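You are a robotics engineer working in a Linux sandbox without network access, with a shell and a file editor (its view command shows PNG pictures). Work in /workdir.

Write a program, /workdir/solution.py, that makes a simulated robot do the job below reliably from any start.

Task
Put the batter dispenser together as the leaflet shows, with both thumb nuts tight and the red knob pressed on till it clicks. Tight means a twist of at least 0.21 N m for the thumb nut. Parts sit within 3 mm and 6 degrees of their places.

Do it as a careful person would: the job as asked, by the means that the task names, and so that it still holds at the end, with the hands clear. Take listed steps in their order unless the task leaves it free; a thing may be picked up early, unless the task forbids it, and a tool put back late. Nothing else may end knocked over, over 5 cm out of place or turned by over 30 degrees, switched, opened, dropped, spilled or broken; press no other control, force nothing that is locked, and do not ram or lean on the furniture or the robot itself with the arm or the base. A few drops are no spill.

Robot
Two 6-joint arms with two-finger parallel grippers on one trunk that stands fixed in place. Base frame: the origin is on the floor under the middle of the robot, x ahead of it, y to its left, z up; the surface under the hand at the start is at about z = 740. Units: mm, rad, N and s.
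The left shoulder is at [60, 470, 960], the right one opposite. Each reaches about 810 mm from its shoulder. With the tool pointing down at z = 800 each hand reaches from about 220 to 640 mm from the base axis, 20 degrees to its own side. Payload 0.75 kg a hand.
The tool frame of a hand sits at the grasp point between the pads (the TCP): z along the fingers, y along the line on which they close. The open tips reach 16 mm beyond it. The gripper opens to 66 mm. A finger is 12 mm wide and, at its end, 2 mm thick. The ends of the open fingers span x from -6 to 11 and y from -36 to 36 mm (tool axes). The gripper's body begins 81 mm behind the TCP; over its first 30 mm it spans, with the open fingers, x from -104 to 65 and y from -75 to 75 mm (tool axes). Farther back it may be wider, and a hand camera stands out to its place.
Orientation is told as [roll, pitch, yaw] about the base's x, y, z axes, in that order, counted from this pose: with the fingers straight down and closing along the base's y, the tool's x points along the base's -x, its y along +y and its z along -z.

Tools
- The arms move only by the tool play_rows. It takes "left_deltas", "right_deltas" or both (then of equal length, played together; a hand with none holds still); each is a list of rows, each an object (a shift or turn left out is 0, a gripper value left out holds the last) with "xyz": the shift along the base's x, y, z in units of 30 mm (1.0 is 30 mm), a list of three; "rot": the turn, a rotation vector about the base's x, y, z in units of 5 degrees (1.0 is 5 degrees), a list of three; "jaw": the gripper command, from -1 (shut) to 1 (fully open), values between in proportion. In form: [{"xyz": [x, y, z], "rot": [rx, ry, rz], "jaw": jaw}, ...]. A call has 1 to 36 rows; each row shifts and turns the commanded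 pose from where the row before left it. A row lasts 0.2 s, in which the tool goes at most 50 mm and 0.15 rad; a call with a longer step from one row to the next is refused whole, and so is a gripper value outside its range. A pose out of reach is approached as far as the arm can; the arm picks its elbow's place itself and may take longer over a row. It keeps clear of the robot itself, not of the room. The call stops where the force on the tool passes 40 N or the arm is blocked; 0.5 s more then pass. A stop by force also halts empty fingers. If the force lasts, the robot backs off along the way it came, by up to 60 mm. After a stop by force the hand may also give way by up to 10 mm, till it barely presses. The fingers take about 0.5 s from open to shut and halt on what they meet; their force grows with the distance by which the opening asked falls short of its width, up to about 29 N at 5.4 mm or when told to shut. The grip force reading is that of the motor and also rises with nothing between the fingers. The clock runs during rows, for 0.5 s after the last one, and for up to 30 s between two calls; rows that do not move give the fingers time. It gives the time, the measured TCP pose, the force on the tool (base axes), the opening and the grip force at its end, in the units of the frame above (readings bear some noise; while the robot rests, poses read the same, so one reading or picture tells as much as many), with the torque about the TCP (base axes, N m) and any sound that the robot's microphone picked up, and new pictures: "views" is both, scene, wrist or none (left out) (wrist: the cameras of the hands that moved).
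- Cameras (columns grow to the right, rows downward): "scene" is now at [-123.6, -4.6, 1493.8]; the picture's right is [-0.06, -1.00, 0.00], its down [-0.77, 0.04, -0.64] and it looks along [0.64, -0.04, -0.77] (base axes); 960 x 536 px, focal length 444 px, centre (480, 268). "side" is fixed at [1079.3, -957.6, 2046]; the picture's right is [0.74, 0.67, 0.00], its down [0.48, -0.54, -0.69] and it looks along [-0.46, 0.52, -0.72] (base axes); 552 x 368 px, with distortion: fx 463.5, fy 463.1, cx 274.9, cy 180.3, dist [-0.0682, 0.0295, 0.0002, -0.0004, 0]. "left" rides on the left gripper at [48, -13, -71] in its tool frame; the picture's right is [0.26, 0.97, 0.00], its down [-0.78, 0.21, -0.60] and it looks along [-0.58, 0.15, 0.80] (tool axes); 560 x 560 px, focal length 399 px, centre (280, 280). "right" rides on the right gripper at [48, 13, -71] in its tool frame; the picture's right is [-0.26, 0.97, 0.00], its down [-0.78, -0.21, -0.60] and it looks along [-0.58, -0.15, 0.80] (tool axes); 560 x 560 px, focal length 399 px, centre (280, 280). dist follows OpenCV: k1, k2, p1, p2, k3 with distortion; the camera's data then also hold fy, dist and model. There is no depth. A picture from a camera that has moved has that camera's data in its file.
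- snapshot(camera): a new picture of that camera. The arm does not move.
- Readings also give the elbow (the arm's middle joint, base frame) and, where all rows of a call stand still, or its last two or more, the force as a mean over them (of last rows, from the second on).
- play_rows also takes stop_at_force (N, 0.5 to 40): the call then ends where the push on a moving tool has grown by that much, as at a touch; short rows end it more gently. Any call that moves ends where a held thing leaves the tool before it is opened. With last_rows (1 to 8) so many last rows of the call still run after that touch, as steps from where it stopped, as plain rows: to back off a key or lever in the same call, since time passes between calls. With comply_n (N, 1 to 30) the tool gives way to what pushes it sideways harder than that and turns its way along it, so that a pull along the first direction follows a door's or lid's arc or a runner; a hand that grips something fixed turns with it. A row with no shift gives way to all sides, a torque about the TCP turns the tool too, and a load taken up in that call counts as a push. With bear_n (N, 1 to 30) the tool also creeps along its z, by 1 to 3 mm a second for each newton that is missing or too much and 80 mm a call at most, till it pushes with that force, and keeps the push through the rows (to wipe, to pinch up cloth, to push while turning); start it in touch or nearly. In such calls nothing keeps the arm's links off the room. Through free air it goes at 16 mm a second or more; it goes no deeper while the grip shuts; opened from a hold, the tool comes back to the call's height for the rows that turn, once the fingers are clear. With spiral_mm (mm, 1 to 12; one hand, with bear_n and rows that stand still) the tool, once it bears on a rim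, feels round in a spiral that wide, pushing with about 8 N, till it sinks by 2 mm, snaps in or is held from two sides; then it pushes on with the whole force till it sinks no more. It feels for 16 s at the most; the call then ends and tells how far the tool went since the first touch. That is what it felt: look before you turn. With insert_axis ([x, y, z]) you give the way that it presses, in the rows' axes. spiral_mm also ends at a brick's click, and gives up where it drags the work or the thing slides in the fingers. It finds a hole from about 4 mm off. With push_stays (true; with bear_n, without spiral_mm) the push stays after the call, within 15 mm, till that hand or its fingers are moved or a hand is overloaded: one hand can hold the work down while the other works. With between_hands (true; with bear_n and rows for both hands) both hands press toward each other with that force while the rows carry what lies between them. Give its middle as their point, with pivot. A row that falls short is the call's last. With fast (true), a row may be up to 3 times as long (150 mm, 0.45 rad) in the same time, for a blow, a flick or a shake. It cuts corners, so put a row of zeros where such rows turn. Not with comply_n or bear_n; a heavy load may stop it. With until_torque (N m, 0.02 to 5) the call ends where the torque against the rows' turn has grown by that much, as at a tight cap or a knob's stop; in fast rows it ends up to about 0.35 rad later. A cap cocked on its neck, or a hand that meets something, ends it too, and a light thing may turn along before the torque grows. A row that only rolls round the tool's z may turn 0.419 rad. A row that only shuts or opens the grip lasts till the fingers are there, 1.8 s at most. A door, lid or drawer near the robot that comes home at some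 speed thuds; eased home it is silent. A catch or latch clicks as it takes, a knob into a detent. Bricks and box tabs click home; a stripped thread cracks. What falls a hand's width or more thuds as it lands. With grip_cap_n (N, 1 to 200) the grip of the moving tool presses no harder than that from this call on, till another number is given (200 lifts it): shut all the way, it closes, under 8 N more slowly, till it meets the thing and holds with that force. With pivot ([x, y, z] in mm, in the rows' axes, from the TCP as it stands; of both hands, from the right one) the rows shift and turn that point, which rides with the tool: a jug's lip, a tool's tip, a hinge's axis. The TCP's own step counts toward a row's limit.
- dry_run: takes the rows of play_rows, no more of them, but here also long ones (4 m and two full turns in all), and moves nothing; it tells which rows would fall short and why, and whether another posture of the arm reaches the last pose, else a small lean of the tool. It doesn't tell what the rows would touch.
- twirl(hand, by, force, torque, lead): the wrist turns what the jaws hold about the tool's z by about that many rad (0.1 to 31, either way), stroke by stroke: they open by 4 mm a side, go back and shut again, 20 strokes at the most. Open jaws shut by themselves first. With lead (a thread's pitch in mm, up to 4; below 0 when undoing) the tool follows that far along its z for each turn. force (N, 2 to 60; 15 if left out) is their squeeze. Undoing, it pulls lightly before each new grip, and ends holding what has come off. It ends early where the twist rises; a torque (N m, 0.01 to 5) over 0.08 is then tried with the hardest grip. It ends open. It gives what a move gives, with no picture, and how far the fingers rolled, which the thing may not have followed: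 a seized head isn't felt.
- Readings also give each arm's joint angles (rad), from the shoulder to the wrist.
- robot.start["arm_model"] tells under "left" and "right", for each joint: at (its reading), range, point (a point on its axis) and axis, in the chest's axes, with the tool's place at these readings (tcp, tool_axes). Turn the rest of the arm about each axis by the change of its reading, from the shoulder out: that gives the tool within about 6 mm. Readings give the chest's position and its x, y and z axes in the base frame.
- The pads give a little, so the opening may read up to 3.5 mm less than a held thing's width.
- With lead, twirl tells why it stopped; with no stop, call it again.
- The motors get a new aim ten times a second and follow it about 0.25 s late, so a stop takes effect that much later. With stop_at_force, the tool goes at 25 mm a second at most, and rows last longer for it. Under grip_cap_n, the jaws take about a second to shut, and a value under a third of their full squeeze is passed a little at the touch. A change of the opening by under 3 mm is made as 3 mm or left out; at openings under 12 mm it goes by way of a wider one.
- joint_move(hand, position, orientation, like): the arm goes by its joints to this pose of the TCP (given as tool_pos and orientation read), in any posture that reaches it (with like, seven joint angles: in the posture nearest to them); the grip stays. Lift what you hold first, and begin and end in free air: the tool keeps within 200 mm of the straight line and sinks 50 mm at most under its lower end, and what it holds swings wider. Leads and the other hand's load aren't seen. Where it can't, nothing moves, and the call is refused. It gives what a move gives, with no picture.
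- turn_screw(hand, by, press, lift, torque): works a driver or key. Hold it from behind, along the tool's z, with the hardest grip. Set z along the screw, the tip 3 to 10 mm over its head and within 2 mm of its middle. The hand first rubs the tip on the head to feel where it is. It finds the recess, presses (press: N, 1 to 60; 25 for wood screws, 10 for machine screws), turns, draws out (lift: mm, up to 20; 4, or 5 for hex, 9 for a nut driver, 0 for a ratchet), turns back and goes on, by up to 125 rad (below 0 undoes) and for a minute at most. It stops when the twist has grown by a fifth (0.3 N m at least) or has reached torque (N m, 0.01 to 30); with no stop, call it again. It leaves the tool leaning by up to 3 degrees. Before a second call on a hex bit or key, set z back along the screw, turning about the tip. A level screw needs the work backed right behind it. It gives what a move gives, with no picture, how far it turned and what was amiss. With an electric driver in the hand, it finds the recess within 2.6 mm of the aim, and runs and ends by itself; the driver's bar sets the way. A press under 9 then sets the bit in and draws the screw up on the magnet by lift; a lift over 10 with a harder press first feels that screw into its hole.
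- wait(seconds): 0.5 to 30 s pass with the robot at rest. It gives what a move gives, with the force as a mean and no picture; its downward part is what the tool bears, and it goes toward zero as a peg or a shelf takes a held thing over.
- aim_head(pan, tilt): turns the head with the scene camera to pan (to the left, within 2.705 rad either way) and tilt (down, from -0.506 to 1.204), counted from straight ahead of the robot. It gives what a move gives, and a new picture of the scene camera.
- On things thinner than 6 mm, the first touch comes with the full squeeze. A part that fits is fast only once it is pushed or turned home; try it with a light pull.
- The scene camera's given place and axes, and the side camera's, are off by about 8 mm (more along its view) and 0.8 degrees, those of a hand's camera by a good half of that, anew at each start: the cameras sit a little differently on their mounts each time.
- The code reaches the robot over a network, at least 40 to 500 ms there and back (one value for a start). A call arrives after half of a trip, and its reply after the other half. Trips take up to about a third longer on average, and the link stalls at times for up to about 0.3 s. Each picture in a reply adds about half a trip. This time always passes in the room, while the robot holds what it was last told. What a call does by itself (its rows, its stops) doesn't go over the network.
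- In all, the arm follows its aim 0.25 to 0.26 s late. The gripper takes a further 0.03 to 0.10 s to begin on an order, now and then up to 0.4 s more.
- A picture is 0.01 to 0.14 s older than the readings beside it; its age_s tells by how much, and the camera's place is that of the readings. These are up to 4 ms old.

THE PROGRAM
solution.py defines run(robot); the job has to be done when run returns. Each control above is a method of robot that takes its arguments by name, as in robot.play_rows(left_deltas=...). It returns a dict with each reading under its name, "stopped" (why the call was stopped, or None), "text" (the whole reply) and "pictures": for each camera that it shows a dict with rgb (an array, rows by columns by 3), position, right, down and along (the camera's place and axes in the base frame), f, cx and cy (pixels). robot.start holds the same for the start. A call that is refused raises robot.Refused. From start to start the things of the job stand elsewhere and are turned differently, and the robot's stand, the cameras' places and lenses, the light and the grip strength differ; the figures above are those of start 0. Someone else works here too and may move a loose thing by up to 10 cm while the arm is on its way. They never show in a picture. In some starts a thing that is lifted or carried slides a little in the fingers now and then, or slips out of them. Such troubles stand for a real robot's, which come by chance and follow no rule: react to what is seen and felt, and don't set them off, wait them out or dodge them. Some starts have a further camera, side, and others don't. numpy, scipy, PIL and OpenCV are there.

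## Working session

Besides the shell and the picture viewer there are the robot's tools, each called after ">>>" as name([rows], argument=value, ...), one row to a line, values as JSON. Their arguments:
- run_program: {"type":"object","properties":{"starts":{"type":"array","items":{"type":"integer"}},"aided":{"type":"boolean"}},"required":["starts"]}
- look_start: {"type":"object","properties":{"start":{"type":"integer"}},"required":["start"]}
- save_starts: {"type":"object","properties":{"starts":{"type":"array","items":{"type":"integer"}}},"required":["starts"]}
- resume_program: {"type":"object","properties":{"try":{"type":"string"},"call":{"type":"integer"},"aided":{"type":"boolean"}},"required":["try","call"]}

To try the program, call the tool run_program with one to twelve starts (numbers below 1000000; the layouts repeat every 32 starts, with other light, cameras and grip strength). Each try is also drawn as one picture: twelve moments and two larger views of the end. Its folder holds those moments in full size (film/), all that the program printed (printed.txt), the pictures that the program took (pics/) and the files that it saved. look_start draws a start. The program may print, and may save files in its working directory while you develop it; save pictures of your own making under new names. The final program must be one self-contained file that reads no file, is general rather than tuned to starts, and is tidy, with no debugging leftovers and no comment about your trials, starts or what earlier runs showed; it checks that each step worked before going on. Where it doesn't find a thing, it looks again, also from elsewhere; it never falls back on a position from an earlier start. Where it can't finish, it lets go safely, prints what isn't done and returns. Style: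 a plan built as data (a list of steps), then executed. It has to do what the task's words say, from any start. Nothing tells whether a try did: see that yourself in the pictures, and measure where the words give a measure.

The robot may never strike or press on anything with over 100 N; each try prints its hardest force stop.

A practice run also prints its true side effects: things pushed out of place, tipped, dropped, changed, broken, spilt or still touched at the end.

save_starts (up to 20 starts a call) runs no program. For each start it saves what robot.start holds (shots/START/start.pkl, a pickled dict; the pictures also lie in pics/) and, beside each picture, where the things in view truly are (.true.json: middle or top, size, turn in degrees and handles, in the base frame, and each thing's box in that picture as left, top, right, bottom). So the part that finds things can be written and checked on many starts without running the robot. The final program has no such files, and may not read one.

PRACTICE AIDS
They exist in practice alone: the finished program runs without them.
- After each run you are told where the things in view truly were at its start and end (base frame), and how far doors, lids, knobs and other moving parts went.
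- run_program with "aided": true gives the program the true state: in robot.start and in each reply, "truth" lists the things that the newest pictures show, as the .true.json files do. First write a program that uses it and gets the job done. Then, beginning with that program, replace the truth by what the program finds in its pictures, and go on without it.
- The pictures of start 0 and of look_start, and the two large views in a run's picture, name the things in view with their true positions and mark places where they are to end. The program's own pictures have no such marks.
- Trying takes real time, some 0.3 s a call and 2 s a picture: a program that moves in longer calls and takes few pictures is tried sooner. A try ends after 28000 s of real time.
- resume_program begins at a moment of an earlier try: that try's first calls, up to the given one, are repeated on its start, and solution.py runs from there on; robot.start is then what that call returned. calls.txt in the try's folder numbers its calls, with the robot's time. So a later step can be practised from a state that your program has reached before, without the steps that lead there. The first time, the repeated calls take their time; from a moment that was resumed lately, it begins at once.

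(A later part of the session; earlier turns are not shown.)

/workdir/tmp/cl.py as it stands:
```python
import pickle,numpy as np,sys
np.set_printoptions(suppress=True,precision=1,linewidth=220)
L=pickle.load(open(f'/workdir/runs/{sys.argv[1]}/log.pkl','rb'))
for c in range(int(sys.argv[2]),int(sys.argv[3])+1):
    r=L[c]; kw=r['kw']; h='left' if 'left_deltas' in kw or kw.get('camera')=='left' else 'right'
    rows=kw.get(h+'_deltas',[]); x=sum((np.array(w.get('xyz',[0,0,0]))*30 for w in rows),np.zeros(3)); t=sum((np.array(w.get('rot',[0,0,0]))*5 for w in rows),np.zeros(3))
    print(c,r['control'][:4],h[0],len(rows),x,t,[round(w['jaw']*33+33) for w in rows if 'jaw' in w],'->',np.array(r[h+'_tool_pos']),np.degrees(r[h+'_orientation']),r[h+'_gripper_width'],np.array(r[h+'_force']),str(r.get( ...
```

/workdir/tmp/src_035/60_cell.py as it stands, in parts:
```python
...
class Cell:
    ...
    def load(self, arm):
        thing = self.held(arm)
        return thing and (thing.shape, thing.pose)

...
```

>>> run_program(starts=[110,48,49,50,52,53,55,56,58,59,60,63], aided=true)

```text
start 110: the program ran to its end; ended at 1250 s after 448 calls; force stops 0; side effects: batter bridge is still touched; picture: runs/035_start110/film.png
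truly, at the start (base frame, mm): dispenser base middle [512.0, 87.0, 759.0], turned -138.0 degrees; drip catcher middle [395.0, 301.0, 761.0], turned -101.0 degrees; square post middle [580.0, -95.0, 829.0], turned -90.0 degrees; square post middle [580.0, -170.0, 829.0], turned -90.0 degrees; batter funnel middle [555.0, 331.0, 800.0], turned -99.0 degrees; valve rod middle [485.0, -170.0, 815.0], turned -90.0 degrees; coil spring middle [524.0, -214.0, 763.0], turned 78.0 degrees; portion ring middle [518.0, -42.0, 754.0], turned 169.0 degrees; bridge bar middle [332.0, 68.0, 750.0], turned -90.0 degrees; thumb nut middle [331.0, 296.0, 756.0], turned -99.0 degrees; thumb nut middle [422.0, 228.0, 756.0], turned -25.0 degrees; lift knob middle [302.0, -121.0, 751.0], turned -11.0 degrees; number ball middle [365.0, 465.0, 762.0], turned -90.0 degrees
truly, at the end (base frame, mm): dispenser base middle [512.0, 87.0, 759.0], turned -138.0 degrees; drip catcher middle [513.0, 86.0, 767.0], turned -44.0 degrees; square post middle [570.0, 139.0, 835.0], turned -48.0 degrees; square post middle [453.0, 35.0, 835.0], turned -138.0 degrees; batter funnel middle [511.0, 87.0, 846.0], turned -138.0 degrees; valve rod middle [511.0, 87.0, 863.0], turned -171.0 degrees; coil spring middle [511.0, 87.0, 883.0], turned 44.0 degrees; portion ring middle [510.0, 87.0, 877.0], turned -166.0 degrees; bridge bar middle [515.0, 87.0, 944.0], turned 41.0 degrees; thumb nut middle [331.0, 296.0, 756.0], turned -99.0 degrees; thumb nut middle [422.0, 228.0, 756.0], turned -25.0 degrees; lift knob middle [302.0, -121.0, 751.0], turned -11.0 degrees; batter dispenser leaflet middle [741.0, 84.0, 873.0], turned -90.0 degrees
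Trying to stand the valve rod in the funnel: the rod did not reach its seat.
bda step: attempt(builder, *step), PLAN))
                                       ~~~~~~~^^^^^^^^^^^^^^^^
  File "solution.py", line 2011, in attempt
    action(builder, *arguments)
    ~~~~~~^^^^^^^^^^^^^^^^^^^^^
  File "solution.py", line 1828, in mount
    self.lower(thing, seat, turned)
    ~~~~~~~~~~^^^^^^^^^^^^^^^^^^^^^
  File "solution.py", line 1803, in lower
    self.pass_gate(thing, seat, gate, turned)
    ~~~~~~~~~~~~~~^^^^^^^^^^^^^^^^^^^^^^^^^^^
  File "solution.py", line 1778, in pass_gate
    self.make_way(arm, entry(-5) @ inverse(thing.pose))
    ~~~~~~~~~~~~~^^^^^^^^^^^^^^^^^^^^^^^^^^^^^^^^^^^^^^
  File "solution.py", line 1240, in make_way
    if self.clutter(arm).gaps(arm, arm.line(arm.tool, T), arm.opening + 12)[:, 1].min() < 10:
       ~~~~~~~~~~~~~~~~~~~~~~^^^^^^^^^^^^^^^^^^^^^^^^^^^^^^^^^^^^^^^^^^^^^^
  File "solution.py", line 993, in gaps
    near[0] = np.minimum(self.tree.query(centres, distance_upper_bound=75)[0], centres[..., 2] - TABLE)
                         ~~~~~~~~~~~~~~~^^^^^^^^^^^^^^^^^^^^^^^^^^^^^^^^^^
  File "scipy/spatial/_ckdtree.pyx", line 794, in scipy.spatial._ckdtree.cKDTree.query
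ValueError: 'x' must be finite, check for nan or inf values

calls 448 cpu 264 MB 456 heard []

start 48: the program ran to its end; ended at 2186 s after 824 calls; force stops 0; side effects: none; picture: runs/035_start48/film.png
truly, at the start (base frame, mm): dispenser base middle [522.0, -57.0, 759.0], turned -26.0 degrees; drip catcher middle [407.0, 85.0, 758.0], turned 4.0 degrees; square post middle [580.0, -195.0, 829.0], turned -90.0 degrees; square post middle [580.0, -270.0, 829.0], turned -90.0 degrees; batter funnel middle [555.0, 185.0, 800.0], turned -90.0 degrees; valve rod middle [485.0, -270.0, 815.0], turned -90.0 degrees; coil spring middle [389.0, -189.0, 763.0], turned 162.0 degrees; portion ring middle [329.0, -232.0, 757.0], turned 15.0 degrees; bridge bar middle [326.0, -27.0, 744.0], turned -91.0 degrees; thumb nut middle [319.0, 284.0, 748.0], turned -13.0 degrees; thumb nut middle [310.0, 140.0, 748.0], turned 77.0 degrees; lift knob middle [445.0, -220.0, 759.0], turned 174.0 degrees; number ball middle [365.0, 365.0, 762.0], turned -90.0 degrees
truly, at the end (base frame, mm): dispenser base middle [522.0, -57.0, 759.0], turned -26.0 degrees; drip catcher middle [522.0, -56.0, 767.0], turned -22.0 degrees; square post middle [452.0, -23.0, 835.0], turned -28.0 degrees; square post middle [592.0, -92.0, 835.0], turned -27.0 degrees; batter funnel middle [523.0, -58.0, 846.0], turned 154.0 degrees; valve rod middle [523.0, -58.0, 863.0], turned -23.0 degrees; coil spring middle [522.0, -57.0, 883.0], turned 98.0 degrees; portion ring middle [521.0, -57.0, 877.0], turned -61.0 degrees; bridge bar middle [522.0, -58.0, 903.0], turned -26.0 degrees; thumb nut middle [452.0, -23.0, 915.0], turned -137.0 degrees; thumb nut middle [592.0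, -92.0, 915.0], turned 35.0 degrees; lift knob middle [523.0, -57.0, 930.0], turned 134.0 degrees; number ball middle [365.0, 420.0, 762.0], turned -90.0 degrees; number ball middle [365.0, 365.0, 762.0], turned -90.0 degrees; number ball middle [365.0, 475.0, 762.0], turned -90.0 degrees; number ball middle [420.0, 392.0, 762.0], turned -90.0 degrees
The dispenser is put together.
calls 824 cpu 267 MB 466 heard ['snap']

start 49: the program ran to its end; ended at 2646 s after 899 calls; force stops 0; side effects: none; picture: runs/035_start49/film.png
truly, at the start (base frame, mm): dispenser base middle [556.0, -38.0, 759.0], turned 90.0 degrees; drip catcher middle [437.0, 67.0, 753.0], turned 176.0 degrees; square post middle [580.0, -195.0, 829.0], turned -90.0 degrees; square post middle [580.0, -270.0, 829.0], turned -90.0 degrees; batter funnel middle [555.0, 185.0, 800.0], turned -90.0 degrees; valve rod middle [485.0, -270.0, 815.0], turned -90.0 degrees; coil spring middle [441.0, -77.0, 755.0], turned -81.0 degrees; portion ring middle [300.0, -335.0, 749.0], turned 174.0 degrees; bridge bar middle [358.0, -21.0, 754.0], turned -87.0 degrees; thumb nut middle [377.0, 298.0, 748.0], turned -98.0 degrees; thumb nut middle [304.0, -29.0, 748.0], turned 94.0 degrees; lift knob middle [417.0, -1.0, 751.0], turned -137.0 degrees; number ball middle [365.0, 365.0, 762.0], turned -90.0 degrees; number ball middle [420.0, 392.0, 762.0], turned -90.0 degrees; number ball middle [365.0, 420.0, 762.0], turned -90.0 degrees; number ball middle [420.0, 447.0, 762.0], turned -90.0 degrees
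truly, at the end (base frame, mm): dispenser base middle [556.0, -38.0, 759.0], turned 90.0 degrees; drip catcher middle [557.0, -38.0, 767.0], turned 161.0 degrees; square post middle [555.0, 40.0, 835.0], turned 0.0 degrees; square post middle [556.0, -116.0, 835.0], turned -91.0 degrees; batter funnel middle [555.0, -38.0, 846.0], turned -90.0 degrees; valve rod middle [555.0, -38.0, 863.0], turned 4.0 degrees; portion ring middle [556.0, -37.0, 877.0], turned -77.0 degrees; bridge bar middle [556.0, -39.0, 903.0], turned -90.0 degrees; thumb nut middle [555.0, 40.0, 915.0], turned -61.0 degrees; thumb nut middle [556.0, -116.0, 915.0], turned -4.0 degrees; lift knob middle [555.0, -38.0, 930.0], turned 178.0 degrees; number ball middle [365.0, 420.0, 762.0], turned -90.0 degrees; number ball middle [365.0, 365.0, 762.0], turned -90.0 degrees; number ball middle [365.0, 475.0, 762.0], turned -90.0 degrees; number ball middle [420.0, 392.0, 762.0], turned -90.0 degrees; number ball middle [420.0, 447.0, 762.0], turned -90.0 degrees
The dispenser is put together.
calls 899 cpu 281 MB 505 heard ['snap']

start 50: the program ran to its end; ended at 1291 s after 462 calls; force stops 0; side effects: none; picture: runs/035_start50/film.png
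truly, at the start (base frame, mm): dispenser base middle [403.0, 22.0, 759.0], turned -88.0 degrees; drip catcher middle [263.0, 335.0, 757.0], turned 35.0 degrees; square post middle [530.0, -145.0, 829.0], turned -90.0 degrees; square post middle [530.0, -220.0, 829.0], turned -90.0 degrees; batter funnel middle [505.0, 235.0, 800.0], turned -90.0 degrees; valve rod middle [435.0, -220.0, 815.0], turned -90.0 degrees; coil spring middle [532.0, 99.0, 755.0], turned 176.0 degrees; portion ring middle [642.0, -257.0, 749.0], turned -33.0 degrees; bridge bar middle [287.0, 20.0, 753.0], turned -81.0 degrees; thumb nut middle [383.0, 181.0, 756.0], turned -63.0 degrees; thumb nut middle [247.0, 251.0, 748.0], turned -119.0 degrees; lift knob middle [277.0, -167.0, 759.0], turned 73.0 degrees; number ball middle [315.0, 415.0, 762.0], turned -90.0 degrees; number ball middle [370.0, 442.0, 762.0], turned -90.0 degrees; upper globe half middle [510.0, 455.0, 785.0], turned -90.0 degrees; number ball middle [315.0, 470.0, 762.0], turned -90.0 degrees
truly, at the end (base frame, mm): dispenser base middle [403.0, 22.0, 759.0], turned -88.0 degrees; drip catcher middle [404.0, 22.0, 767.0], turned -83.0 degrees; square post middle [400.0, 100.0, 835.0], turned 2.0 degrees; square post middle [406.0, -56.0, 835.0], turned 2.0 degrees; batter funnel middle [402.0, 22.0, 846.0], turned -88.0 degrees; valve rod middle [423.0, 2.0, 864.0], turned -82.0 degrees; portion ring middle [642.0, -257.0, 749.0], turned -33.0 degrees; bridge bar middle [287.0, 20.0, 753.0], turned -81.0 degrees; thumb nut middle [383.0, 181.0, 756.0], turned -63.0 degrees; thumb nut middle [247.0, 251.0, 748.0], turned -119.0 degrees; lift knob middle [277.0, -167.0, 759.0], turned 73.0 degrees; number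 ball middle [315.0, 415.0, 762.0], turned -90.0 degrees; number ball middle [315.0, 470.0, 762.0], turned -90.0 degrees; number ball middle [370.0, 442.0, 762.0], turned -90.0 degrees; number ball middle [370.0, 497.0, 762.0], turned -90.0 degrees; number ball middle [315.0, 525.0, 762.0], turned -90.0 degrees
Trying to put the spring on the rod: the spring did not reach its seat.
Trying to put the spring on the rod: the spring has shifted.
Trying to put the spring on the rod: the base is not where it was.
Trying to put the spring on the rod: the spring has shifted.
Trying to put the spring on the rod: the spring did not stay in its seat.
Trying to put the spring on the rod: the spring is no longer where it was.
Not done: put the spring on the rod; put the red ring on the rod; lay the bar over the rod and the studs; set the first thumb nut on; tighten the first thumb nut; set the second thumb nut on; tighten the second thumb nut; set the red knob on the rod; press the knob till it clicks.
calls 462 cpu 259 MB 447 heard []

start 52: the program ran to its end; ended at 2868 s after 968 calls; force stops 0; side effects: none; picture: runs/035_start52/film.png
truly, at the start (base frame, mm): dispenser base middle [496.0, -69.0, 759.0], turned -90.0 degrees; drip catcher middle [426.0, 257.0, 753.0], turned -87.0 degrees; square post middle [580.0, -245.0, 829.0], turned -90.0 degrees; square post middle [580.0, -320.0, 829.0], turned -90.0 degrees; batter funnel middle [555.0, 135.0, 800.0], turned -90.0 degrees; valve rod middle [485.0, -320.0, 815.0], turned -90.0 degrees; coil spring middle [460.0, -243.0, 763.0], turned -21.0 degrees; portion ring middle [407.0, -202.0, 757.0], turned 79.0 degrees; bridge bar middle [376.0, -73.0, 754.0], turned -74.0 degrees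; thumb nut middle [459.0, 134.0, 756.0], turned 14.0 degrees; thumb nut middle [344.0, 253.0, 748.0], turned -175.0 degrees; lift knob middle [664.0, -370.0, 751.0], turned -60.0 degrees; number ball middle [365.0, 315.0, 762.0], turned -90.0 degrees; number ball middle [420.0, 342.0, 762.0], turned -90.0 degrees; number ball middle [365.0, 370.0, 762.0], turned -90.0 degrees; number ball middle [420.0, 397.0, 762.0], turned -90.0 degrees
truly, at the end (base frame, mm): dispenser base middle [563.0, -71.0, 759.0], turned -92.0 degrees; drip catcher middle [564.0, -70.0, 767.0], turned -151.0 degrees; square post middle [566.0, 6.0, 835.0], turned -4.0 degrees; square post middle [559.0, -149.0, 835.0], turned -94.0 degrees; batter funnel middle [563.0, -72.0, 846.0], turned -93.0 degrees; valve rod middle [563.0, -72.0, 863.0], turned 14.0 degrees; coil spring middle [563.0, -71.0, 883.0], turned 44.0 degrees; portion ring middle [562.0, -70.0, 877.0], turned 139.0 degrees; bridge bar middle [563.0, -72.0, 903.0], turned -93.0 degrees; thumb nut middle [559.0, -149.0, 915.0], turned -138.0 degrees; thumb nut middle [566.0, 6.0, 915.0], turned 15.0 degrees; lift knob middle [563.0, -72.0, 930.0], turned -3.0 degrees; number ball middle [365.0, 425.0, 762.0], turned -90.0 degrees; number ball middle [365.0, 370.0, 762.0], turned -90.0 degrees; number ball middle [365.0, 315.0, 762.0], turned -90.0 degrees; number ball middle [420.0, 397.0, 762.0], turned -90.0 degrees
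Trying to set the cup in the low ring: the base is not where it was.
The dispenser is put together.
calls 968 cpu 309 MB 350 heard ['snap']

start 53: the program ran to its end; ended at 2543 s after 794 calls; force stops 0; side effects: none; picture: runs/035_start53/film.png
truly, at the start (base frame, mm): dispenser base middle [453.0, 119.0, 759.0], turned -85.0 degrees; drip catcher middle [265.0, 394.0, 759.0], turned 86.0 degrees; square post middle [530.0, -45.0, 829.0], turned -90.0 degrees; square post middle [530.0, -120.0, 829.0], turned -90.0 degrees; batter funnel middle [505.0, 335.0, 800.0], turned -90.0 degrees; valve rod middle [435.0, -120.0, 815.0], turned -90.0 degrees; coil spring middle [544.0, 145.0, 755.0], turned -154.0 degrees; portion ring middle [343.0, -50.0, 757.0], turned -80.0 degrees; bridge bar middle [310.0, 132.0, 754.0], turned -92.0 degrees; thumb nut middle [249.0, 69.0, 748.0], turned -122.0 degrees; thumb nut middle [416.0, 283.0, 756.0], turned -105.0 degrees; lift knob middle [322.0, -178.0, 756.0], turned 91.0 degrees; batter dispenser leaflet middle [691.0, 125.0, 873.0], turned -90.0 degrees; number ball middle [315.0, 515.0, 762.0], turned -90.0 degrees; number ball middle [370.0, 542.0, 762.0], turned -90.0 degrees
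truly, at the end (base frame, mm): dispenser base middle [453.0, 119.0, 759.0], turned -85.0 degrees; drip catcher middle [453.0, 118.0, 767.0], turned 137.0 degrees; square post middle [446.0, 196.0, 835.0], turned 5.0 degrees; square post middle [460.0, 41.0, 835.0], turned -85.0 degrees; batter funnel middle [453.0, 118.0, 846.0], turned -84.0 degrees; valve rod middle [453.0, 118.0, 863.0], turned -41.0 degrees; coil spring middle [454.0, 119.0, 883.0], turned -176.0 degrees; portion ring middle [454.0, 120.0, 877.0], turned -59.0 degrees; bridge bar middle [453.0, 118.0, 903.0], turned -84.0 degrees; thumb nut middle [460.0, 41.0, 915.0], turned -133.0 degrees; thumb nut middle [446.0, 196.0, 915.0], turned -130.0 degrees; lift knob middle [453.0, 118.0, 930.0], turned -142.0 degrees; number ball middle [315.0, 515.0, 762.0], turned -90.0 degrees; number ball middle [370.0, 542.0, 762.0], turned -90.0 degrees; number ball middle [315.0, 570.0, 762.0], turned -90.0 degrees; number ball middle [370.0, 597.0, 762.0], turned -90.0 degrees
The dispenser is put together.
calls 794 cpu 263 MB 392 heard ['snap']

start 55: the program ran to its end; ended at 2470 s after 862 calls; force stops 2, the hardest at 40 N; side effects: none; picture: runs/035_start55/film.png
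truly, at the start (base frame, mm): dispenser base middle [436.0, -134.0, 759.0], turned -71.0 degrees; drip catcher middle [388.0, 182.0, 758.0], turned 86.0 degrees; square post middle [530.0, -295.0, 829.0], turned -90.0 degrees; square post middle [530.0, -370.0, 829.0], turned -90.0 degrees; batter funnel middle [505.0, 85.0, 800.0], turned -90.0 degrees; valve rod middle [435.0, -370.0, 815.0], turned -90.0 degrees; coil spring middle [487.0, -287.0, 763.0], turned 170.0 degrees; portion ring middle [572.0, -403.0, 757.0], turned -159.0 degrees; bridge bar middle [303.0, -117.0, 754.0], turned -89.0 degrees; thumb nut middle [255.0, -9.0, 748.0], turned -96.0 degrees; thumb nut middle [355.0, 56.0, 756.0], turned -7.0 degrees; lift knob middle [402.0, -298.0, 759.0], turned -95.0 degrees; number ball middle [315.0, 265.0, 762.0], turned -90.0 degrees; number ball middle [370.0, 293.0, 762.0], turned -90.0 degrees; number ball middle [315.0, 320.0, 762.0], turned -90.0 degrees; batter dispenser leaflet middle [688.0, -136.0, 873.0], turned -90.0 degrees
truly, at the end (base frame, mm): dispenser base middle [436.0, -134.0, 759.0], turned -71.0 degrees; drip catcher middle [435.0, -134.0, 767.0], turned -35.0 degrees; square post middle [410.0, -60.0, 835.0], turned -72.0 degrees; square post middle [461.0, -208.0, 835.0], turned -73.0 degrees; batter funnel middle [436.0, -133.0, 846.0], turned -71.0 degrees; valve rod middle [436.0, -133.0, 863.0], turned -71.0 degrees; coil spring middle [436.0, -133.0, 883.0], turned 142.0 degrees; portion ring middle [435.0, -133.0, 877.0], turned -85.0 degrees; bridge bar middle [436.0, -134.0, 903.0], turned -71.0 degrees; thumb nut middle [461.0, -208.0, 915.0], turned -106.0 degrees; thumb nut middle [410.0, -60.0, 915.0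], turned -38.0 degrees; lift knob middle [436.0, -133.0, 930.0], turned -55.0 degrees; number ball middle [315.0, 375.0, 762.0], turned -90.0 degrees; number ball middle [315.0, 320.0, 762.0], turned -90.0 degrees; number ball middle [370.0, 348.0, 762.0], turned -90.0 degrees; hand wheel middle [310.0, 530.0, 765.0], turned -90.0 degrees
Trying to hang the funnel on the studs: the right arm was stopped on its way.
Trying to hang the funnel on the studs: the right arm was stopped on its way.
Trying to lay the bar over the rod and the studs: the bar slipped from the fingers.
The dispenser is put together.
calls 862 cpu 327 MB 406 heard ['snap']

start 56: the program ran to its end; ended at 2733 s after 942 calls; force stops 0; side effects: none; picture: runs/035_start56/film.png
truly, at the start (base frame, mm): dispenser base middle [540.0, -125.0, 759.0], turned -89.0 degrees; drip catcher middle [479.0, 46.0, 761.0], turned 131.0 degrees; square post middle [630.0, -295.0, 829.0], turned -90.0 degrees; square post middle [630.0, -370.0, 829.0], turned -90.0 degrees; batter funnel middle [612.0, 161.0, 800.0], turned 180.0 degrees; valve rod middle [535.0, -370.0, 815.0], turned -90.0 degrees; coil spring middle [439.0, -368.0, 763.0], turned 178.0 degrees; portion ring middle [355.0, -203.0, 749.0], turned -76.0 degrees; bridge bar middle [421.0, -118.0, 754.0], turned -97.0 degrees; thumb nut middle [351.0, 109.0, 748.0], turned -85.0 degrees; thumb nut middle [408.0, -257.0, 756.0], turned 151.0 degrees; lift knob middle [506.0, -292.0, 759.0], turned -180.0 degrees; number ball middle [415.0, 265.0, 762.0], turned -90.0 degrees; number ball middle [470.0, 292.0, 762.0], turned -90.0 degrees; number ball middle [415.0, 320.0, 762.0], turned -90.0 degrees; number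 ball middle [470.0, 347.0, 762.0], turned -90.0 degrees
truly, at the end (base frame, mm): dispenser base middle [540.0, -125.0, 759.0], turned -89.0 degrees; drip catcher middle [541.0, -125.0, 767.0], turned 146.0 degrees; square post middle [539.0, -47.0, 835.0], turned -90.0 degrees; square post middle [542.0, -203.0, 835.0], turned -91.0 degrees; batter funnel middle [540.0, -125.0, 846.0], turned 91.0 degrees; valve rod middle [540.0, -125.0, 863.0], turned -57.0 degrees; coil spring middle [539.0, -125.0, 883.0], turned 153.0 degrees; portion ring middle [538.0, -125.0, 877.0], turned -133.0 degrees; bridge bar middle [541.0, -125.0, 903.0], turned -89.0 degrees; thumb nut middle [539.0, -47.0, 915.0], turned -111.0 degrees; thumb nut middle [541.0, -203.0, 915.0], turned 106.0 degrees; lift knob middle [540.0, -125.0, 930.0], turned -134.0 degrees; number ball middle [415.0, 375.0, 762.0], turned -90.0 degrees; number ball middle [415.0, 320.0, 762.0], turned -90.0 degrees; hand wheel middle [410.0, 530.0, 765.0], turned -90.0 degrees; number ball middle [470.0, 347.0, 762.0], turned -90.0 degrees
The dispenser is put together.
calls 942 cpu 302 MB 348 heard ['snap']

start 58: the program ran to its end; ended at 1992 s after 591 calls; force stops 0; side effects: batter post1 on the floor; picture: runs/035_start58/film.png
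truly, at the start (base frame, mm): dispenser base middle [426.0, -27.0, 759.0], turned -98.0 degrees; drip catcher middle [346.0, 285.0, 757.0], turned 86.0 degrees; square post middle [480.0, -195.0, 829.0], turned -90.0 degrees; square post middle [480.0, -270.0, 829.0], turned -90.0 degrees; batter funnel middle [455.0, 185.0, 800.0], turned -90.0 degrees; valve rod middle [385.0, -270.0, 815.0], turned -90.0 degrees; coil spring middle [318.0, -250.0, 763.0], turned 2.0 degrees; portion ring middle [332.0, 112.0, 757.0], turned 150.0 degrees; bridge bar middle [302.0, -21.0, 744.0], turned -81.0 degrees; thumb nut middle [303.0, 215.0, 756.0], turned 174.0 degrees; thumb nut middle [386.0, -225.0, 756.0], turned -3.0 degrees; lift knob middle [218.0, -324.0, 756.0], turned -45.0 degrees; batter dispenser leaflet middle [639.0, -45.0, 873.0], turned -90.0 degrees; number ball middle [265.0, 365.0, 762.0], turned -90.0 degrees; number ball middle [320.0, 392.0, 762.0], turned -90.0 degrees; upper globe half middle [460.0, 405.0, 785.0], turned -90.0 degrees
truly, at the end (base frame, mm): dispenser base middle [426.0, -27.0, 759.0], turned -98.0 degrees; drip catcher middle [427.0, -28.0, 767.0], turned -38.0 degrees; square post middle [437.0, 50.0, 836.0], turned -8.0 degrees; batter funnel middle [455.0, 185.0, 800.0], turned -90.0 degrees; valve rod middle [385.0, -270.0, 815.0], turned -90.0 degrees; coil spring middle [318.0, -250.0, 763.0], turned 2.0 degrees; portion ring middle [332.0, 112.0, 757.0], turned 150.0 degrees; bridge bar middle [302.0, -21.0, 744.0], turned -81.0 degrees; thumb nut middle [303.0, 215.0, 756.0], turned 174.0 degrees; thumb nut middle [386.0, -225.0, 756.0], turned -3.0 degrees; lift knob middle [218.0, -324.0, 756.0], turned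 -45.0 degrees; number ball middle [265.0, 420.0, 762.0], turned -90.0 degrees; number ball middle [320.0, 392.0, 762.0], turned -90.0 degrees; number ball middle [320.0, 447.0, 762.0], turned -90.0 degrees; number ball middle [265.0, 365.0, 762.0], turned -90.0 degrees; number ball middle [265.0, 475.0, 762.0], turned -90.0 degrees
Trying to stand the second post in its socket: the post slipped from the fingers.
Trying to stand the second post in its socket: the post is nowhere to be seen.
Trying to stand the second post in its socket: the post is nowhere to be seen.
Trying to stand the second post in its socket: the post is nowhere to be seen.
Trying to stand the second post in its socket: the post is nowhere to be seen.
Trying to stand the second post in its socket: the post cannot be reached.
Not done: stand the second post in its socket; hang the funnel on the studs; stand the valve rod in the funnel; put the spring on the rod; put the red ring on the rod; lay the bar over the rod and the studs; set the first thumb nut on; tighten the first thumb nut; set the second thumb nut on; tighten the second thumb nut; set the red knob on the rod; press the knob till it clicks.
calls 591 cpu 478 MB 339 heard ['thud, thud']

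start 59: the program ran to its end; ended at 2809 s after 937 calls; force stops 1, the hardest at 40 N; side effects: none; picture: runs/035_start59/film.png
truly, at the start (base frame, mm): dispenser base middle [473.0, -10.0, 759.0], turned -178.0 degrees; drip catcher middle [394.0, 313.0, 757.0], turned 19.0 degrees; square post middle [530.0, -195.0, 829.0], turned -90.0 degrees; square post middle [530.0, -270.0, 829.0], turned -90.0 degrees; batter funnel middle [505.0, 185.0, 800.0], turned -90.0 degrees; valve rod middle [435.0, -270.0, 815.0], turned -90.0 degrees; coil spring middle [352.0, -327.0, 755.0], turned -90.0 degrees; portion ring middle [277.0, -172.0, 757.0], turned -154.0 degrees; bridge bar middle [324.0, -25.0, 754.0], turned -85.0 degrees; thumb nut middle [377.0, 217.0, 756.0], turned -155.0 degrees; thumb nut middle [259.0, 17.0, 748.0], turned -25.0 degrees; lift knob middle [345.0, -208.0, 759.0], turned 44.0 degrees; batter dispenser leaflet middle [691.0, -25.0, 873.0], turned -90.0 degrees; number ball middle [315.0, 365.0, 762.0], turned -90.0 degrees
truly, at the end (base frame, mm): dispenser base middle [460.0, -65.0, 759.0], turned -172.0 degrees; drip catcher middle [460.0, -65.0, 767.0], turned 56.0 degrees; square post middle [383.0, -76.0, 835.0], turned 6.0 degrees; batter funnel middle [459.0, -65.0, 846.0], turned -172.0 degrees; valve rod middle [459.0, -65.0, 863.0], turned -83.0 degrees; coil spring middle [459.0, -65.0, 883.0], turned 40.0 degrees; portion ring middle [460.0, -65.0, 877.0], turned -101.0 degrees; bridge bar middle [459.0, -66.0, 903.0], turned 8.0 degrees; thumb nut middle [537.0, -55.0, 915.0], turned 58.0 degrees; thumb nut middle [383.0, -76.0, 915.0], turned -68.0 degrees; lift knob middle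 [459.0, -66.0, 930.0], turned 112.0 degrees; number ball middle [315.0, 420.0, 762.0], turned -90.0 degrees; number ball middle [315.0, 365.0, 762.0], turned -90.0 degrees; number ball middle [315.0, 475.0, 762.0], turned -90.0 degrees; number ball middle [370.0, 392.0, 762.0], turned -90.0 degrees; number ball middle [370.0, 447.0, 762.0], turned -90.0 degrees
Trying to set the cup in the low ring: the base is not where it was.
Trying to set the first thumb nut on: the base is not where it was.
The dispenser is put together.
calls 937 cpu 327 MB 467 heard ['snap']

start 60: the program ran to its end; ended at 2173 s after 799 calls; force stops 0; side effects: none; picture: runs/035_start60/film.png
truly, at the start (base frame, mm): dispenser base middle [415.0, -135.0, 759.0], turned 78.0 degrees; drip catcher middle [252.0, 112.0, 757.0], turned 54.0 degrees; square post middle [530.0, -295.0, 829.0], turned -90.0 degrees; square post middle [530.0, -370.0, 829.0], turned -90.0 degrees; batter funnel middle [505.0, 85.0, 800.0], turned -90.0 degrees; valve rod middle [435.0, -370.0, 815.0], turned -90.0 degrees; coil spring middle [240.0, -318.0, 755.0], turned 1.0 degrees; portion ring middle [522.0, -170.0, 749.0], turned 82.0 degrees; bridge bar middle [310.0, -125.0, 754.0], turned -90.0 degrees; thumb nut middle [386.0, 51.0, 756.0], turned -171.0 degrees; thumb nut middle [326.0, 105.0, 756.0], turned -134.0 degrees; lift knob middle [253.0, -180.0, 751.0], turned 109.0 degrees; number ball middle [315.0, 265.0, 762.0], turned -90.0 degrees; number ball middle [370.0, 293.0, 762.0], turned -90.0 degrees; number ball middle [315.0, 320.0, 762.0], turned -90.0 degrees; batter dispenser leaflet middle [691.0, -125.0, 873.0], turned -90.0 degrees
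truly, at the end (base frame, mm): dispenser base middle [415.0, -136.0, 759.0], turned 78.0 degrees; drip catcher middle [416.0, -134.0, 767.0], turned -108.0 degrees; square post middle [431.0, -59.0, 835.0], turned -13.0 degrees; square post middle [398.0, -212.0, 835.0], turned -13.0 degrees; batter funnel middle [414.0, -136.0, 846.0], turned -102.0 degrees; valve rod middle [414.0, -136.0, 863.0], turned -56.0 degrees; coil spring middle [413.0, -137.0, 883.0], turned -11.0 degrees; portion ring middle [412.0, -137.0, 877.0], turned 27.0 degrees; bridge bar middle [414.0, -136.0, 903.0], turned 78.0 degrees; thumb nut middle [398.0, -212.0, 915.0], turned 175.0 degrees; thumb nut middle [431.0, -59.0, 915.0], turned -157.0 degrees; lift knob middle [414.0, -136.0, 930.0], turned 101.0 degrees; number ball middle [315.0, 375.0, 762.0], turned -90.0 degrees; number ball middle [315.0, 320.0, 762.0], turned -90.0 degrees; number ball middle [370.0, 348.0, 762.0], turned -90.0 degrees; hand wheel middle [310.0, 530.0, 765.0], turned -90.0 degrees
The dispenser is put together.
calls 799 cpu 294 MB 501 heard ['snap']

start 63: the program ran to its end; ended at 2267 s after 788 calls; force stops 0; side effects: none; picture: runs/035_start63/film.png
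truly, at the start (base frame, mm): dispenser base middle [469.0, -27.0, 759.0], turned -84.0 degrees; drip catcher middle [258.0, 111.0, 758.0], turned -177.0 degrees; square post middle [530.0, -195.0, 829.0], turned -90.0 degrees; square post middle [530.0, -270.0, 829.0], turned -90.0 degrees; batter funnel middle [467.0, 216.0, 800.0], turned -161.0 degrees; valve rod middle [435.0, -270.0, 815.0], turned -90.0 degrees; coil spring middle [377.0, -69.0, 755.0], turned 96.0 degrees; bridge bar middle [310.0, -25.0, 754.0], turned -90.0 degrees; thumb nut middle [369.0, 4.0, 748.0], turned -74.0 degrees; thumb nut middle [251.0, 177.0, 748.0], turned 63.0 degrees; lift knob middle [504.0, -323.0, 757.0], turned -60.0 degrees; batter dispenser leaflet middle [691.0, -25.0, 873.0], turned -90.0 degrees; upper globe half middle [510.0, 405.0, 785.0], turned -90.0 degrees
truly, at the end (base frame, mm): dispenser base middle [469.0, -27.0, 759.0], turned -84.0 degrees; drip catcher middle [469.0, -28.0, 767.0], turned -51.0 degrees; square post middle [461.0, 51.0, 835.0], turned 4.0 degrees; square post middle [477.0, -104.0, 835.0], turned -86.0 degrees; batter funnel middle [469.0, -27.0, 846.0], turned 95.0 degrees; valve rod middle [468.0, -27.0, 863.0], turned -99.0 degrees; coil spring middle [468.0, -27.0, 883.0], turned 138.0 degrees; portion ring middle [469.0, -28.0, 877.0], turned 90.0 degrees; bridge bar middle [469.0, -27.0, 903.0], turned -85.0 degrees; thumb nut middle [476.0, -104.0, 915.0], turned -65.0 degrees; thumb nut middle [461.0, 51.0, 915.0], turned 68.0 degrees; lift knob middle [468.0, -27.0, 930.0], turned 77.0 degrees; upper globe half middle [510.0, 405.0, 785.0], turned -90.0 degrees; hand wheel middle [310.0, 630.0, 765.0], turned -90.0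 degrees; draw globe base middle [440.0, 630.0, 752.0], turned -90.0 degrees
Trying to lay the bar over the rod and the studs: the bar is no longer where it was.
The dispenser is put together.
calls 788 cpu 271 MB 515 heard ['snap']
```

```bash
cd /workdir; for s in 110 50 58 55 59 52 63; do echo "== $s"; grep "TROUBLE\|STOPPED\|HEARD" runs/035_start$s/notes.txt | cut -c1-200; done; echo; grep -v "maybe\|agree" runs/035_start110/notes.txt | tail -12 | cut -c1-170
```

```text
== 110
[331] TROUBLE the rod did not reach its seat
== 50
[316] TROUBLE the spring did not reach its seat
[322] TROUBLE the spring has shifted
[374] TROUBLE the base is not where it was
[394] TROUBLE the spring has shifted
[446] TROUBLE the spring did not stay in its seat
[461] TROUBLE the spring is no longer where it was
== 58
[150] TROUBLE the post slipped from the fingers
[153] HEARD thud, thud
[249] TROUBLE the post is nowhere to be seen
[354] TROUBLE the post is nowhere to be seen
[453] TROUBLE the post is nowhere to be seen
[549] TROUBLE the post is nowhere to be seen
[590] TROUBLE the post cannot be reached
== 55
[197] STOPPED right False stopped in row 4 (right hand): the force on the tool passed its limit at 40 N (the readings are from after the stop); the commanded pose is now the measured one
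[197] TROUBLE the right arm was stopped on its way
[198] STOPPED right False stopped in row 4 (right hand): the force on the tool passed its limit at 40 N (the readings are from after the stop); the commanded pose is now the measured one
[198] TROUBLE the right arm was stopped on its way
[410] TROUBLE the bar slipped from the fingers
[860] HEARD snap
== 59
[95] TROUBLE the base is not where it was
[503] TROUBLE the base is not where it was
[515] STOPPED right False stopped in row 5 (right hand): the force on the tool passed its limit at 40 N (the readings are from after the stop); the commanded pose is now the measured one
[935] HEARD snap
== 52
[100] TROUBLE the base is not where it was
[966] HEARD snap
== 63
[333] TROUBLE the bar is no longer where it was
[786] HEARD snap

[431] refit ring 3.4 [-0.78 -0.4  -1.01  0.08 -1.29  0.  ] 0.83 412
[431]   lined [ 0.08 -0.    0.18 -0.05 -0.08  0.  ] [-0.1  -0.    0.19 -0.08 -0.06 -0.  ]
[431] sits ring True [-1.09 -0.15 -0.48 -0.02 -1.35 -0.08]
[431] DONE put the red ring on the rod
[431] carry bar left 8.16 [-16.     3.58  16.5 ] 16.0
[435] refit bar 2.0 [ 0.31 -0.15  0.05 -0.06 -0.51 -0.02] 0.81 234
[438] gripped bar 26.0 [-1.13 -0.36  0.64 -0.25  0.13 -0.13]
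[440] refit bar 1.7 [-0.32  0.79  0.44  0.26 -0.28 -0.44] 0.87 206
[448] refit base 1.0 [-0.06 -0.01  0.02  0.    0.01 -0.01] 0.69 245
[448] refit rod 1.0 [-0.   -0.11 -0.06 -0.17  0.06  0.  ] 0.65 169
[448] refit bar 4.0 [-1.04  3.69  1.94 13.4   2.39  0.03] 0.7 706
[448]   lined [ 0.23 -0.3   0.24  0.03  0.18 -0.  ] [-0.45  2.41 -0.03 12.93 -0.08 -0.71]
```

```bash
cd /workdir; grep -v "maybe\|agree" runs/035_start58/notes.txt | awk '/DONE stand the first post/{f=1} f' | head -40 | cut -c1-170; cat tmp/see.py
```

```text
[139] DONE stand the first post in its socket
[139] carry post right 0.46 [  4.   0. 123.] 0.0
[144] refit post 2.0 [ 0.28  0.09 -0.    0.1  -0.06  0.6 ] 0.8 264
[149] gripped post 11.0 [-0.33 -0.1  -0.48 -0.1   0.16  0.03]
[150] TROUBLE the post slipped from the fingers
[153] HEARD thud, thud
[159] found post 0.6 [ 455.6  -351.95  746.18  -90.29   90.01]
[159] sought post [ 528.49 -271.42  740.  ] 3 True
[166] sought post [ 455.6  -351.95  746.18] 3 False
[175] found post 0.58 [ 581.79 -173.69  746.63  179.79   91.7 ]
[175] sought post [ 510. -270.  740.] 3 True
[182] sought post [ 581.79 -173.69  746.63] 3 False
[183] sought post [510. -90. 740.] 0 False
[190] sought post [ 310. -270.  740.] 3 False
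[198] sought post [310. -90. 740.] 3 False
[208] sought post [510.  90. 740.] 3 False
[216] found post 0.5 [226.69 -28.07 745.98   0.39  89.7 ]
[216] sought post [310.  90. 740.] 3 True
[223] sought post [226.69 -28.07 745.98] 3 False
[233] found post 0.54 [504.21 343.63 746.09  90.74  90.52]
[233] sought post [510. 270. 740.] 3 True
[241] sought post [504.21 343.63 746.09] 3 False
[249] sought post [310. 270. 740.] 3 False
[249] TROUBLE the post is nowhere to be seen
[257] found post 0.52 [492.8  260.95 748.49  90.13  89.95]
[257] sought post [504.21 343.63 740.  ] 3 True
[264] sought post [492.8  260.95 748.49] 3 False
[273] found post 0.71 [581.73 140.03 746.65   0.34  89.62]
[273] sought post [510. 270. 740.] 3 True
[283] sought post [581.73 140.03 746.65] 3 False
[290] found post 0.53 [ 224.19  302.92  744.58 -179.84   90.12]
[290] sought post [310. 270. 740.] 3 True
[296] sought post [224.19 302.92 744.58] 3 False
[305] sought post [510.  90. 740.] 3 False
[311] found post 0.57 [ 228.44  -19.68  745.13 -179.81   90.26]
[311] sought post [310.  90. 740.] 3 True
[318] sought post [228.44 -19.68 745.13] 3 False
[319] sought post [510. -90. 740.] 0 False
[326] sought post [310. -90. 740.] 3 False
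[333] found post 0.56 [ 455.63 -136.69  745.39   84.16   90.72]
"""python3 tmp/see.py RUN call[:thing[:radius]] ... : pictures with the believed state drawn in"""
exec(open('/workdir/dev/o.py').read())
run=sorted(glob.glob(f'/workdir/runs/{sys.argv[1]}*'))[-1]; L=load(run); S,SH=pickle.load(open(run+'/states.pkl','rb'))
b=Bench(Dummy(dec(L[0]))) if 'left' in L[0]['pictures'] else None
if b is None:
    r=dec(L[0]); r['pictures']={**dec(L[1])['pictures'],**dec(L[2])['pictures']}; b=Bench(Dummy(r))
A={a.name:a for a in b.arms}; ims=[]
def shape(k): s=Shape(); vars(s).update(SH[k]); return s
for arg in sys.argv[2:]:
    w=arg.split(':'); lo,_,hi=w[0].partition('-')
    for i in range(int(lo),int(hi or lo)+1):
      for h in A:
        if h not in L[i]['pictures']: continue
        later=[s for s in S if s[0]>=i] or S[-1:]; st=[s for s in later if s[0]==later[0][0]][-1]
        for a,(e,s) in zip(b.arms,st[1]): a.error,a.stand=e,s
        v=View(dec(L[i]),A[h]); v.n=i
        T=[(n,shape(k),p,A.get(a)) for n,k,p,a in st[2]]; W=[(s,v.anchor(a)@p) for n,s,p,a in T]
        at=r=None
        if len(w)>1:
            c=[carry(P,s.middle if len(w)<4 else [0,0,float(w[3])]) for (n,*_),(s,P) in zip(T,W) if n==w[1]]
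            c.sort(key=lambda p:norm(v.project(p)-[280,170])); at=c[0] if c else None; r=float(w[2]) if len(w)>2 else 50
        n=400; im=draw(v,[],at=at,r=r,n=n)
        if at is None: M=np.array([[-560/n,0,559.5],[0,-560/n,559.5]])
        else:
            u=v.project(at); s=r*v.f/norm(v.eye-at); up=v.project(at+[0,0,5])-u; a=np.arctan2(up[0],-up[1]); co,sn=np.cos(a),np.sin(a); k=2*s/n
            M=np.array([[co*k,-sn*k,0],[sn*k,co*k,0]]); M[:,2]=u-M[:,:2]@[n/2,n/2]
        Mi=cv2.invertAffineTransform(M)
        for j,(nm,s,p,a) in enumerate(T):
            for u in Sight(v,Guess(s,p,[1]*6,arm=a),s.length/3.5,W[:j]+W[j+1:]).pixels(p)[0]: cv2.circle(im,tuple(np.round((Mi@[*u,1])*16).clip(-1e6,1e6).astype(int)),9,(0,255,0) if a else (255,0,255),-1,cv2.LINE_AA,4)
        ims.append(im)
sheet(ims,4 if len(ims)>6 or len(ims)==4 else 3 if len(ims)>2 else 2)
```

```bash
cd /workdir; python3 tmp/cl.py 035_start58 145 156 | cut -c1-200; python3 - <<'E'
import pickle
L=pickle.load(open('/workdir/runs/035_start58/log.pkl','rb'))
for i in (149,150,151,152,153): print(i,L[i]['text'][:330].replace('\n',' | '))
for i in range(144,175):
    for t in L[i].get('truth',[]) if L[i]['pictures'] else []:
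        if 'post' in t['name']: print(i,t['centre'],t['tilt'])
E
```

```text
145 play r 8 [  1.2   0.2 -25.4] [-0.1 -0.   0. ] [] -> [ 484.3 -266.1  892.1] [ 2.9 -1.  -3.2] 26.0 [7.  3.4 0.8] None 
146 play r 5 [-0.6 -0.   2.2] [ 0.1 -0.1 -0. ] [] -> [ 483.2 -265.8  890.3] [ 3.  -0.8 -3.2] 26.0 [ 5.   1.8 -0.7] None 
147 play r 7 [  0.4  -0.2 -21.8] [-0.2  0.1 -0.1] [] -> [ 484.6 -265.7  872. ] [ 2.9 -1.  -3.7] 26.0 [3.7 1.5 1.4] None 
148 play r 5 [-0.4 -0.2  2.3] [ 0.1 -0.2  0.2] [] -> [ 483.3 -266.5  871.1] [ 2.8 -0.7 -3.3] 26.0 [ 5.   2.  -0.1] None 
149 play r 3 [0. 0. 0.] [0. 0. 0.] [0] -> [ 483.3 -266.2  871.1] [ 3.  -0.7 -3.3] 11.0 [6.7 2.8 0.4] None 
150 play r 11 [-0.4  0.2 35.4] [ 0.1 -0.   0.3] [] -> [ 482.  -266.9  905.6] [ 2.8 -0.6 -3.2] 4.3 [-1.8 -1.1 -4.6] None 
151 play r 7 [-1.4 -0.5 19.2] [-0.   0.1  0.1] [] -> [ 481.8 -266.4  923.7] [ 2.9 -0.4 -3.1] 4.3 [ 9.   3.4 -1.4] None 
152 play r 16 [-186.8 -135.3  100.3] [ -0.3 -11.2  16.1] [] -> [ 296.  -401.3 1035.3] [  2.2 -12.4  13.4] 4.3 [0.9 0.1 0.7] None 
153 play r 15 [ 142.4   71.9 -150.7] [ 1.5 -6.8 42.4] [66] -> [ 435.6 -330.3  880.1] [  0.  -17.6  56.5] 65.9 [-4.1 -1.  -0.7] None 
154 snap r 0 [0. 0. 0.] [0. 0. 0.] [] -> [ 435.6 -330.3  880.1] [  0.  -17.6  56.5] 65.9 [-4.1 -1.  -0.7] None 
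155 play r 8 [-1.2  0.7 42.2] [ 0.3 -0.1  0.2] [66] -> [ 435.3 -329.3  920.2] [  0.  -17.8  57.1] 65.9 [ 5.4  1.7 -0.2] None 
156 play r 32 [ 19.9 170.3 -67.2] [ -30.8   -8.3 -129.7] [66] -> [ 455.8 -160.7  853.2] [  1.6 -26.8 -77.2] 65.9 [-2.  -2.7 -0.1] None 
149 time: 413.1 | left_tool_pos: [286.8, 421.8, 1028.2] | left_orientation: [0.073, -0.145, -0.307] | left_force: [0.7, -0.2, 0.5] | left_mean force: [0.65, -0.46, 0.94] | left_wrist_torque: [0.08, 0.07, -0.02] | left_gripper_width: 65.6 | left_finger_force: 0.0 | left_joint angles: [0.267, -0.518, 0.0, 2.171, -0.068, 1.342, -0.026] | left_elbow: [-3
150 time: 416.1 | left_tool_pos: [286.8, 421.8, 1028.2] | left_orientation: [0.073, -0.145, -0.307] | left_force: [0.2, -0.8, 1.3] | left_wrist_torque: [0.02, 0.07, 0.0] | left_gripper_width: 65.6 | left_finger_force: 0.0 | left_joint angles: [0.267, -0.518, 0.0, 2.171, -0.068, 1.342, -0.026] | left_elbow: [-32.9, 495.0, 1250.3] | right_tool_pos: [48
151 time: 418.2 | left_tool_pos: [286.8, 421.8, 1028.1] | left_orientation: [0.073, -0.145, -0.307] | left_force: [0.0, 0.3, -0.3] | left_wrist_torque: [0.02, 0.01, 0.02] | left_gripper_width: 65.6 | left_finger_force: 0.1 | left_joint angles: [0.267, -0.518, 0.0, 2.171, -0.068, 1.342, -0.026] | left_elbow: [-32.9, 495.0, 1250.3] | right_tool_pos: [4
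152 time: 422.1 | left_tool_pos: [286.7, 421.8, 1028.1] | left_orientation: [0.072, -0.145, -0.307] | left_force: [0.6, -0.8, 0.9] | left_wrist_torque: [0.04, 0.04, 0.01] | left_gripper_width: 65.6 | left_finger_force: 0.1 | left_joint angles: [0.267, -0.518, 0.0, 2.171, -0.068, 1.342, -0.026] | left_elbow: [-32.9, 495.0, 1250.3] | right_tool_pos: [2
153 time: 425.8 | left_tool_pos: [286.7, 421.8, 1028.0] | left_orientation: [0.072, -0.145, -0.307] | left_force: [-0.1, -0.3, 0.2] | left_wrist_torque: [0.01, 0.0, -0.03] | left_gripper_width: 65.6 | left_finger_force: 0.0 | left_joint angles: [0.267, -0.518, 0.0, 2.171, -0.068, 1.342, -0.026] | left_elbow: [-32.9, 495.0, 1250.3] | right_tool_pos: [
144 [437.0, 50.0, 836.0] 0
144 [480.0, -270.0, 829.0] 0
154 [437.0, 50.0, 836.0] 0
154 [159.0, -457.0, 6.0] 90
157 [437.0, 50.0, 836.0] 0
157 [159.0, -457.0, 6.0] 90
159 [437.0, 50.0, 836.0] 0
159 [159.0, -457.0, 6.0] 90
161 [437.0, 50.0, 836.0] 0
161 [159.0, -457.0, 6.0] 90
164 [437.0, 50.0, 836.0] 0
164 [159.0, -457.0, 6.0] 90
166 [437.0, 50.0, 836.0] 0
166 [159.0, -457.0, 6.0] 90
168 [437.0, 50.0, 836.0] 0
168 [159.0, -457.0, 6.0] 90
172 [437.0, 50.0, 836.0] 0
172 [159.0, -457.0, 6.0] 90
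```

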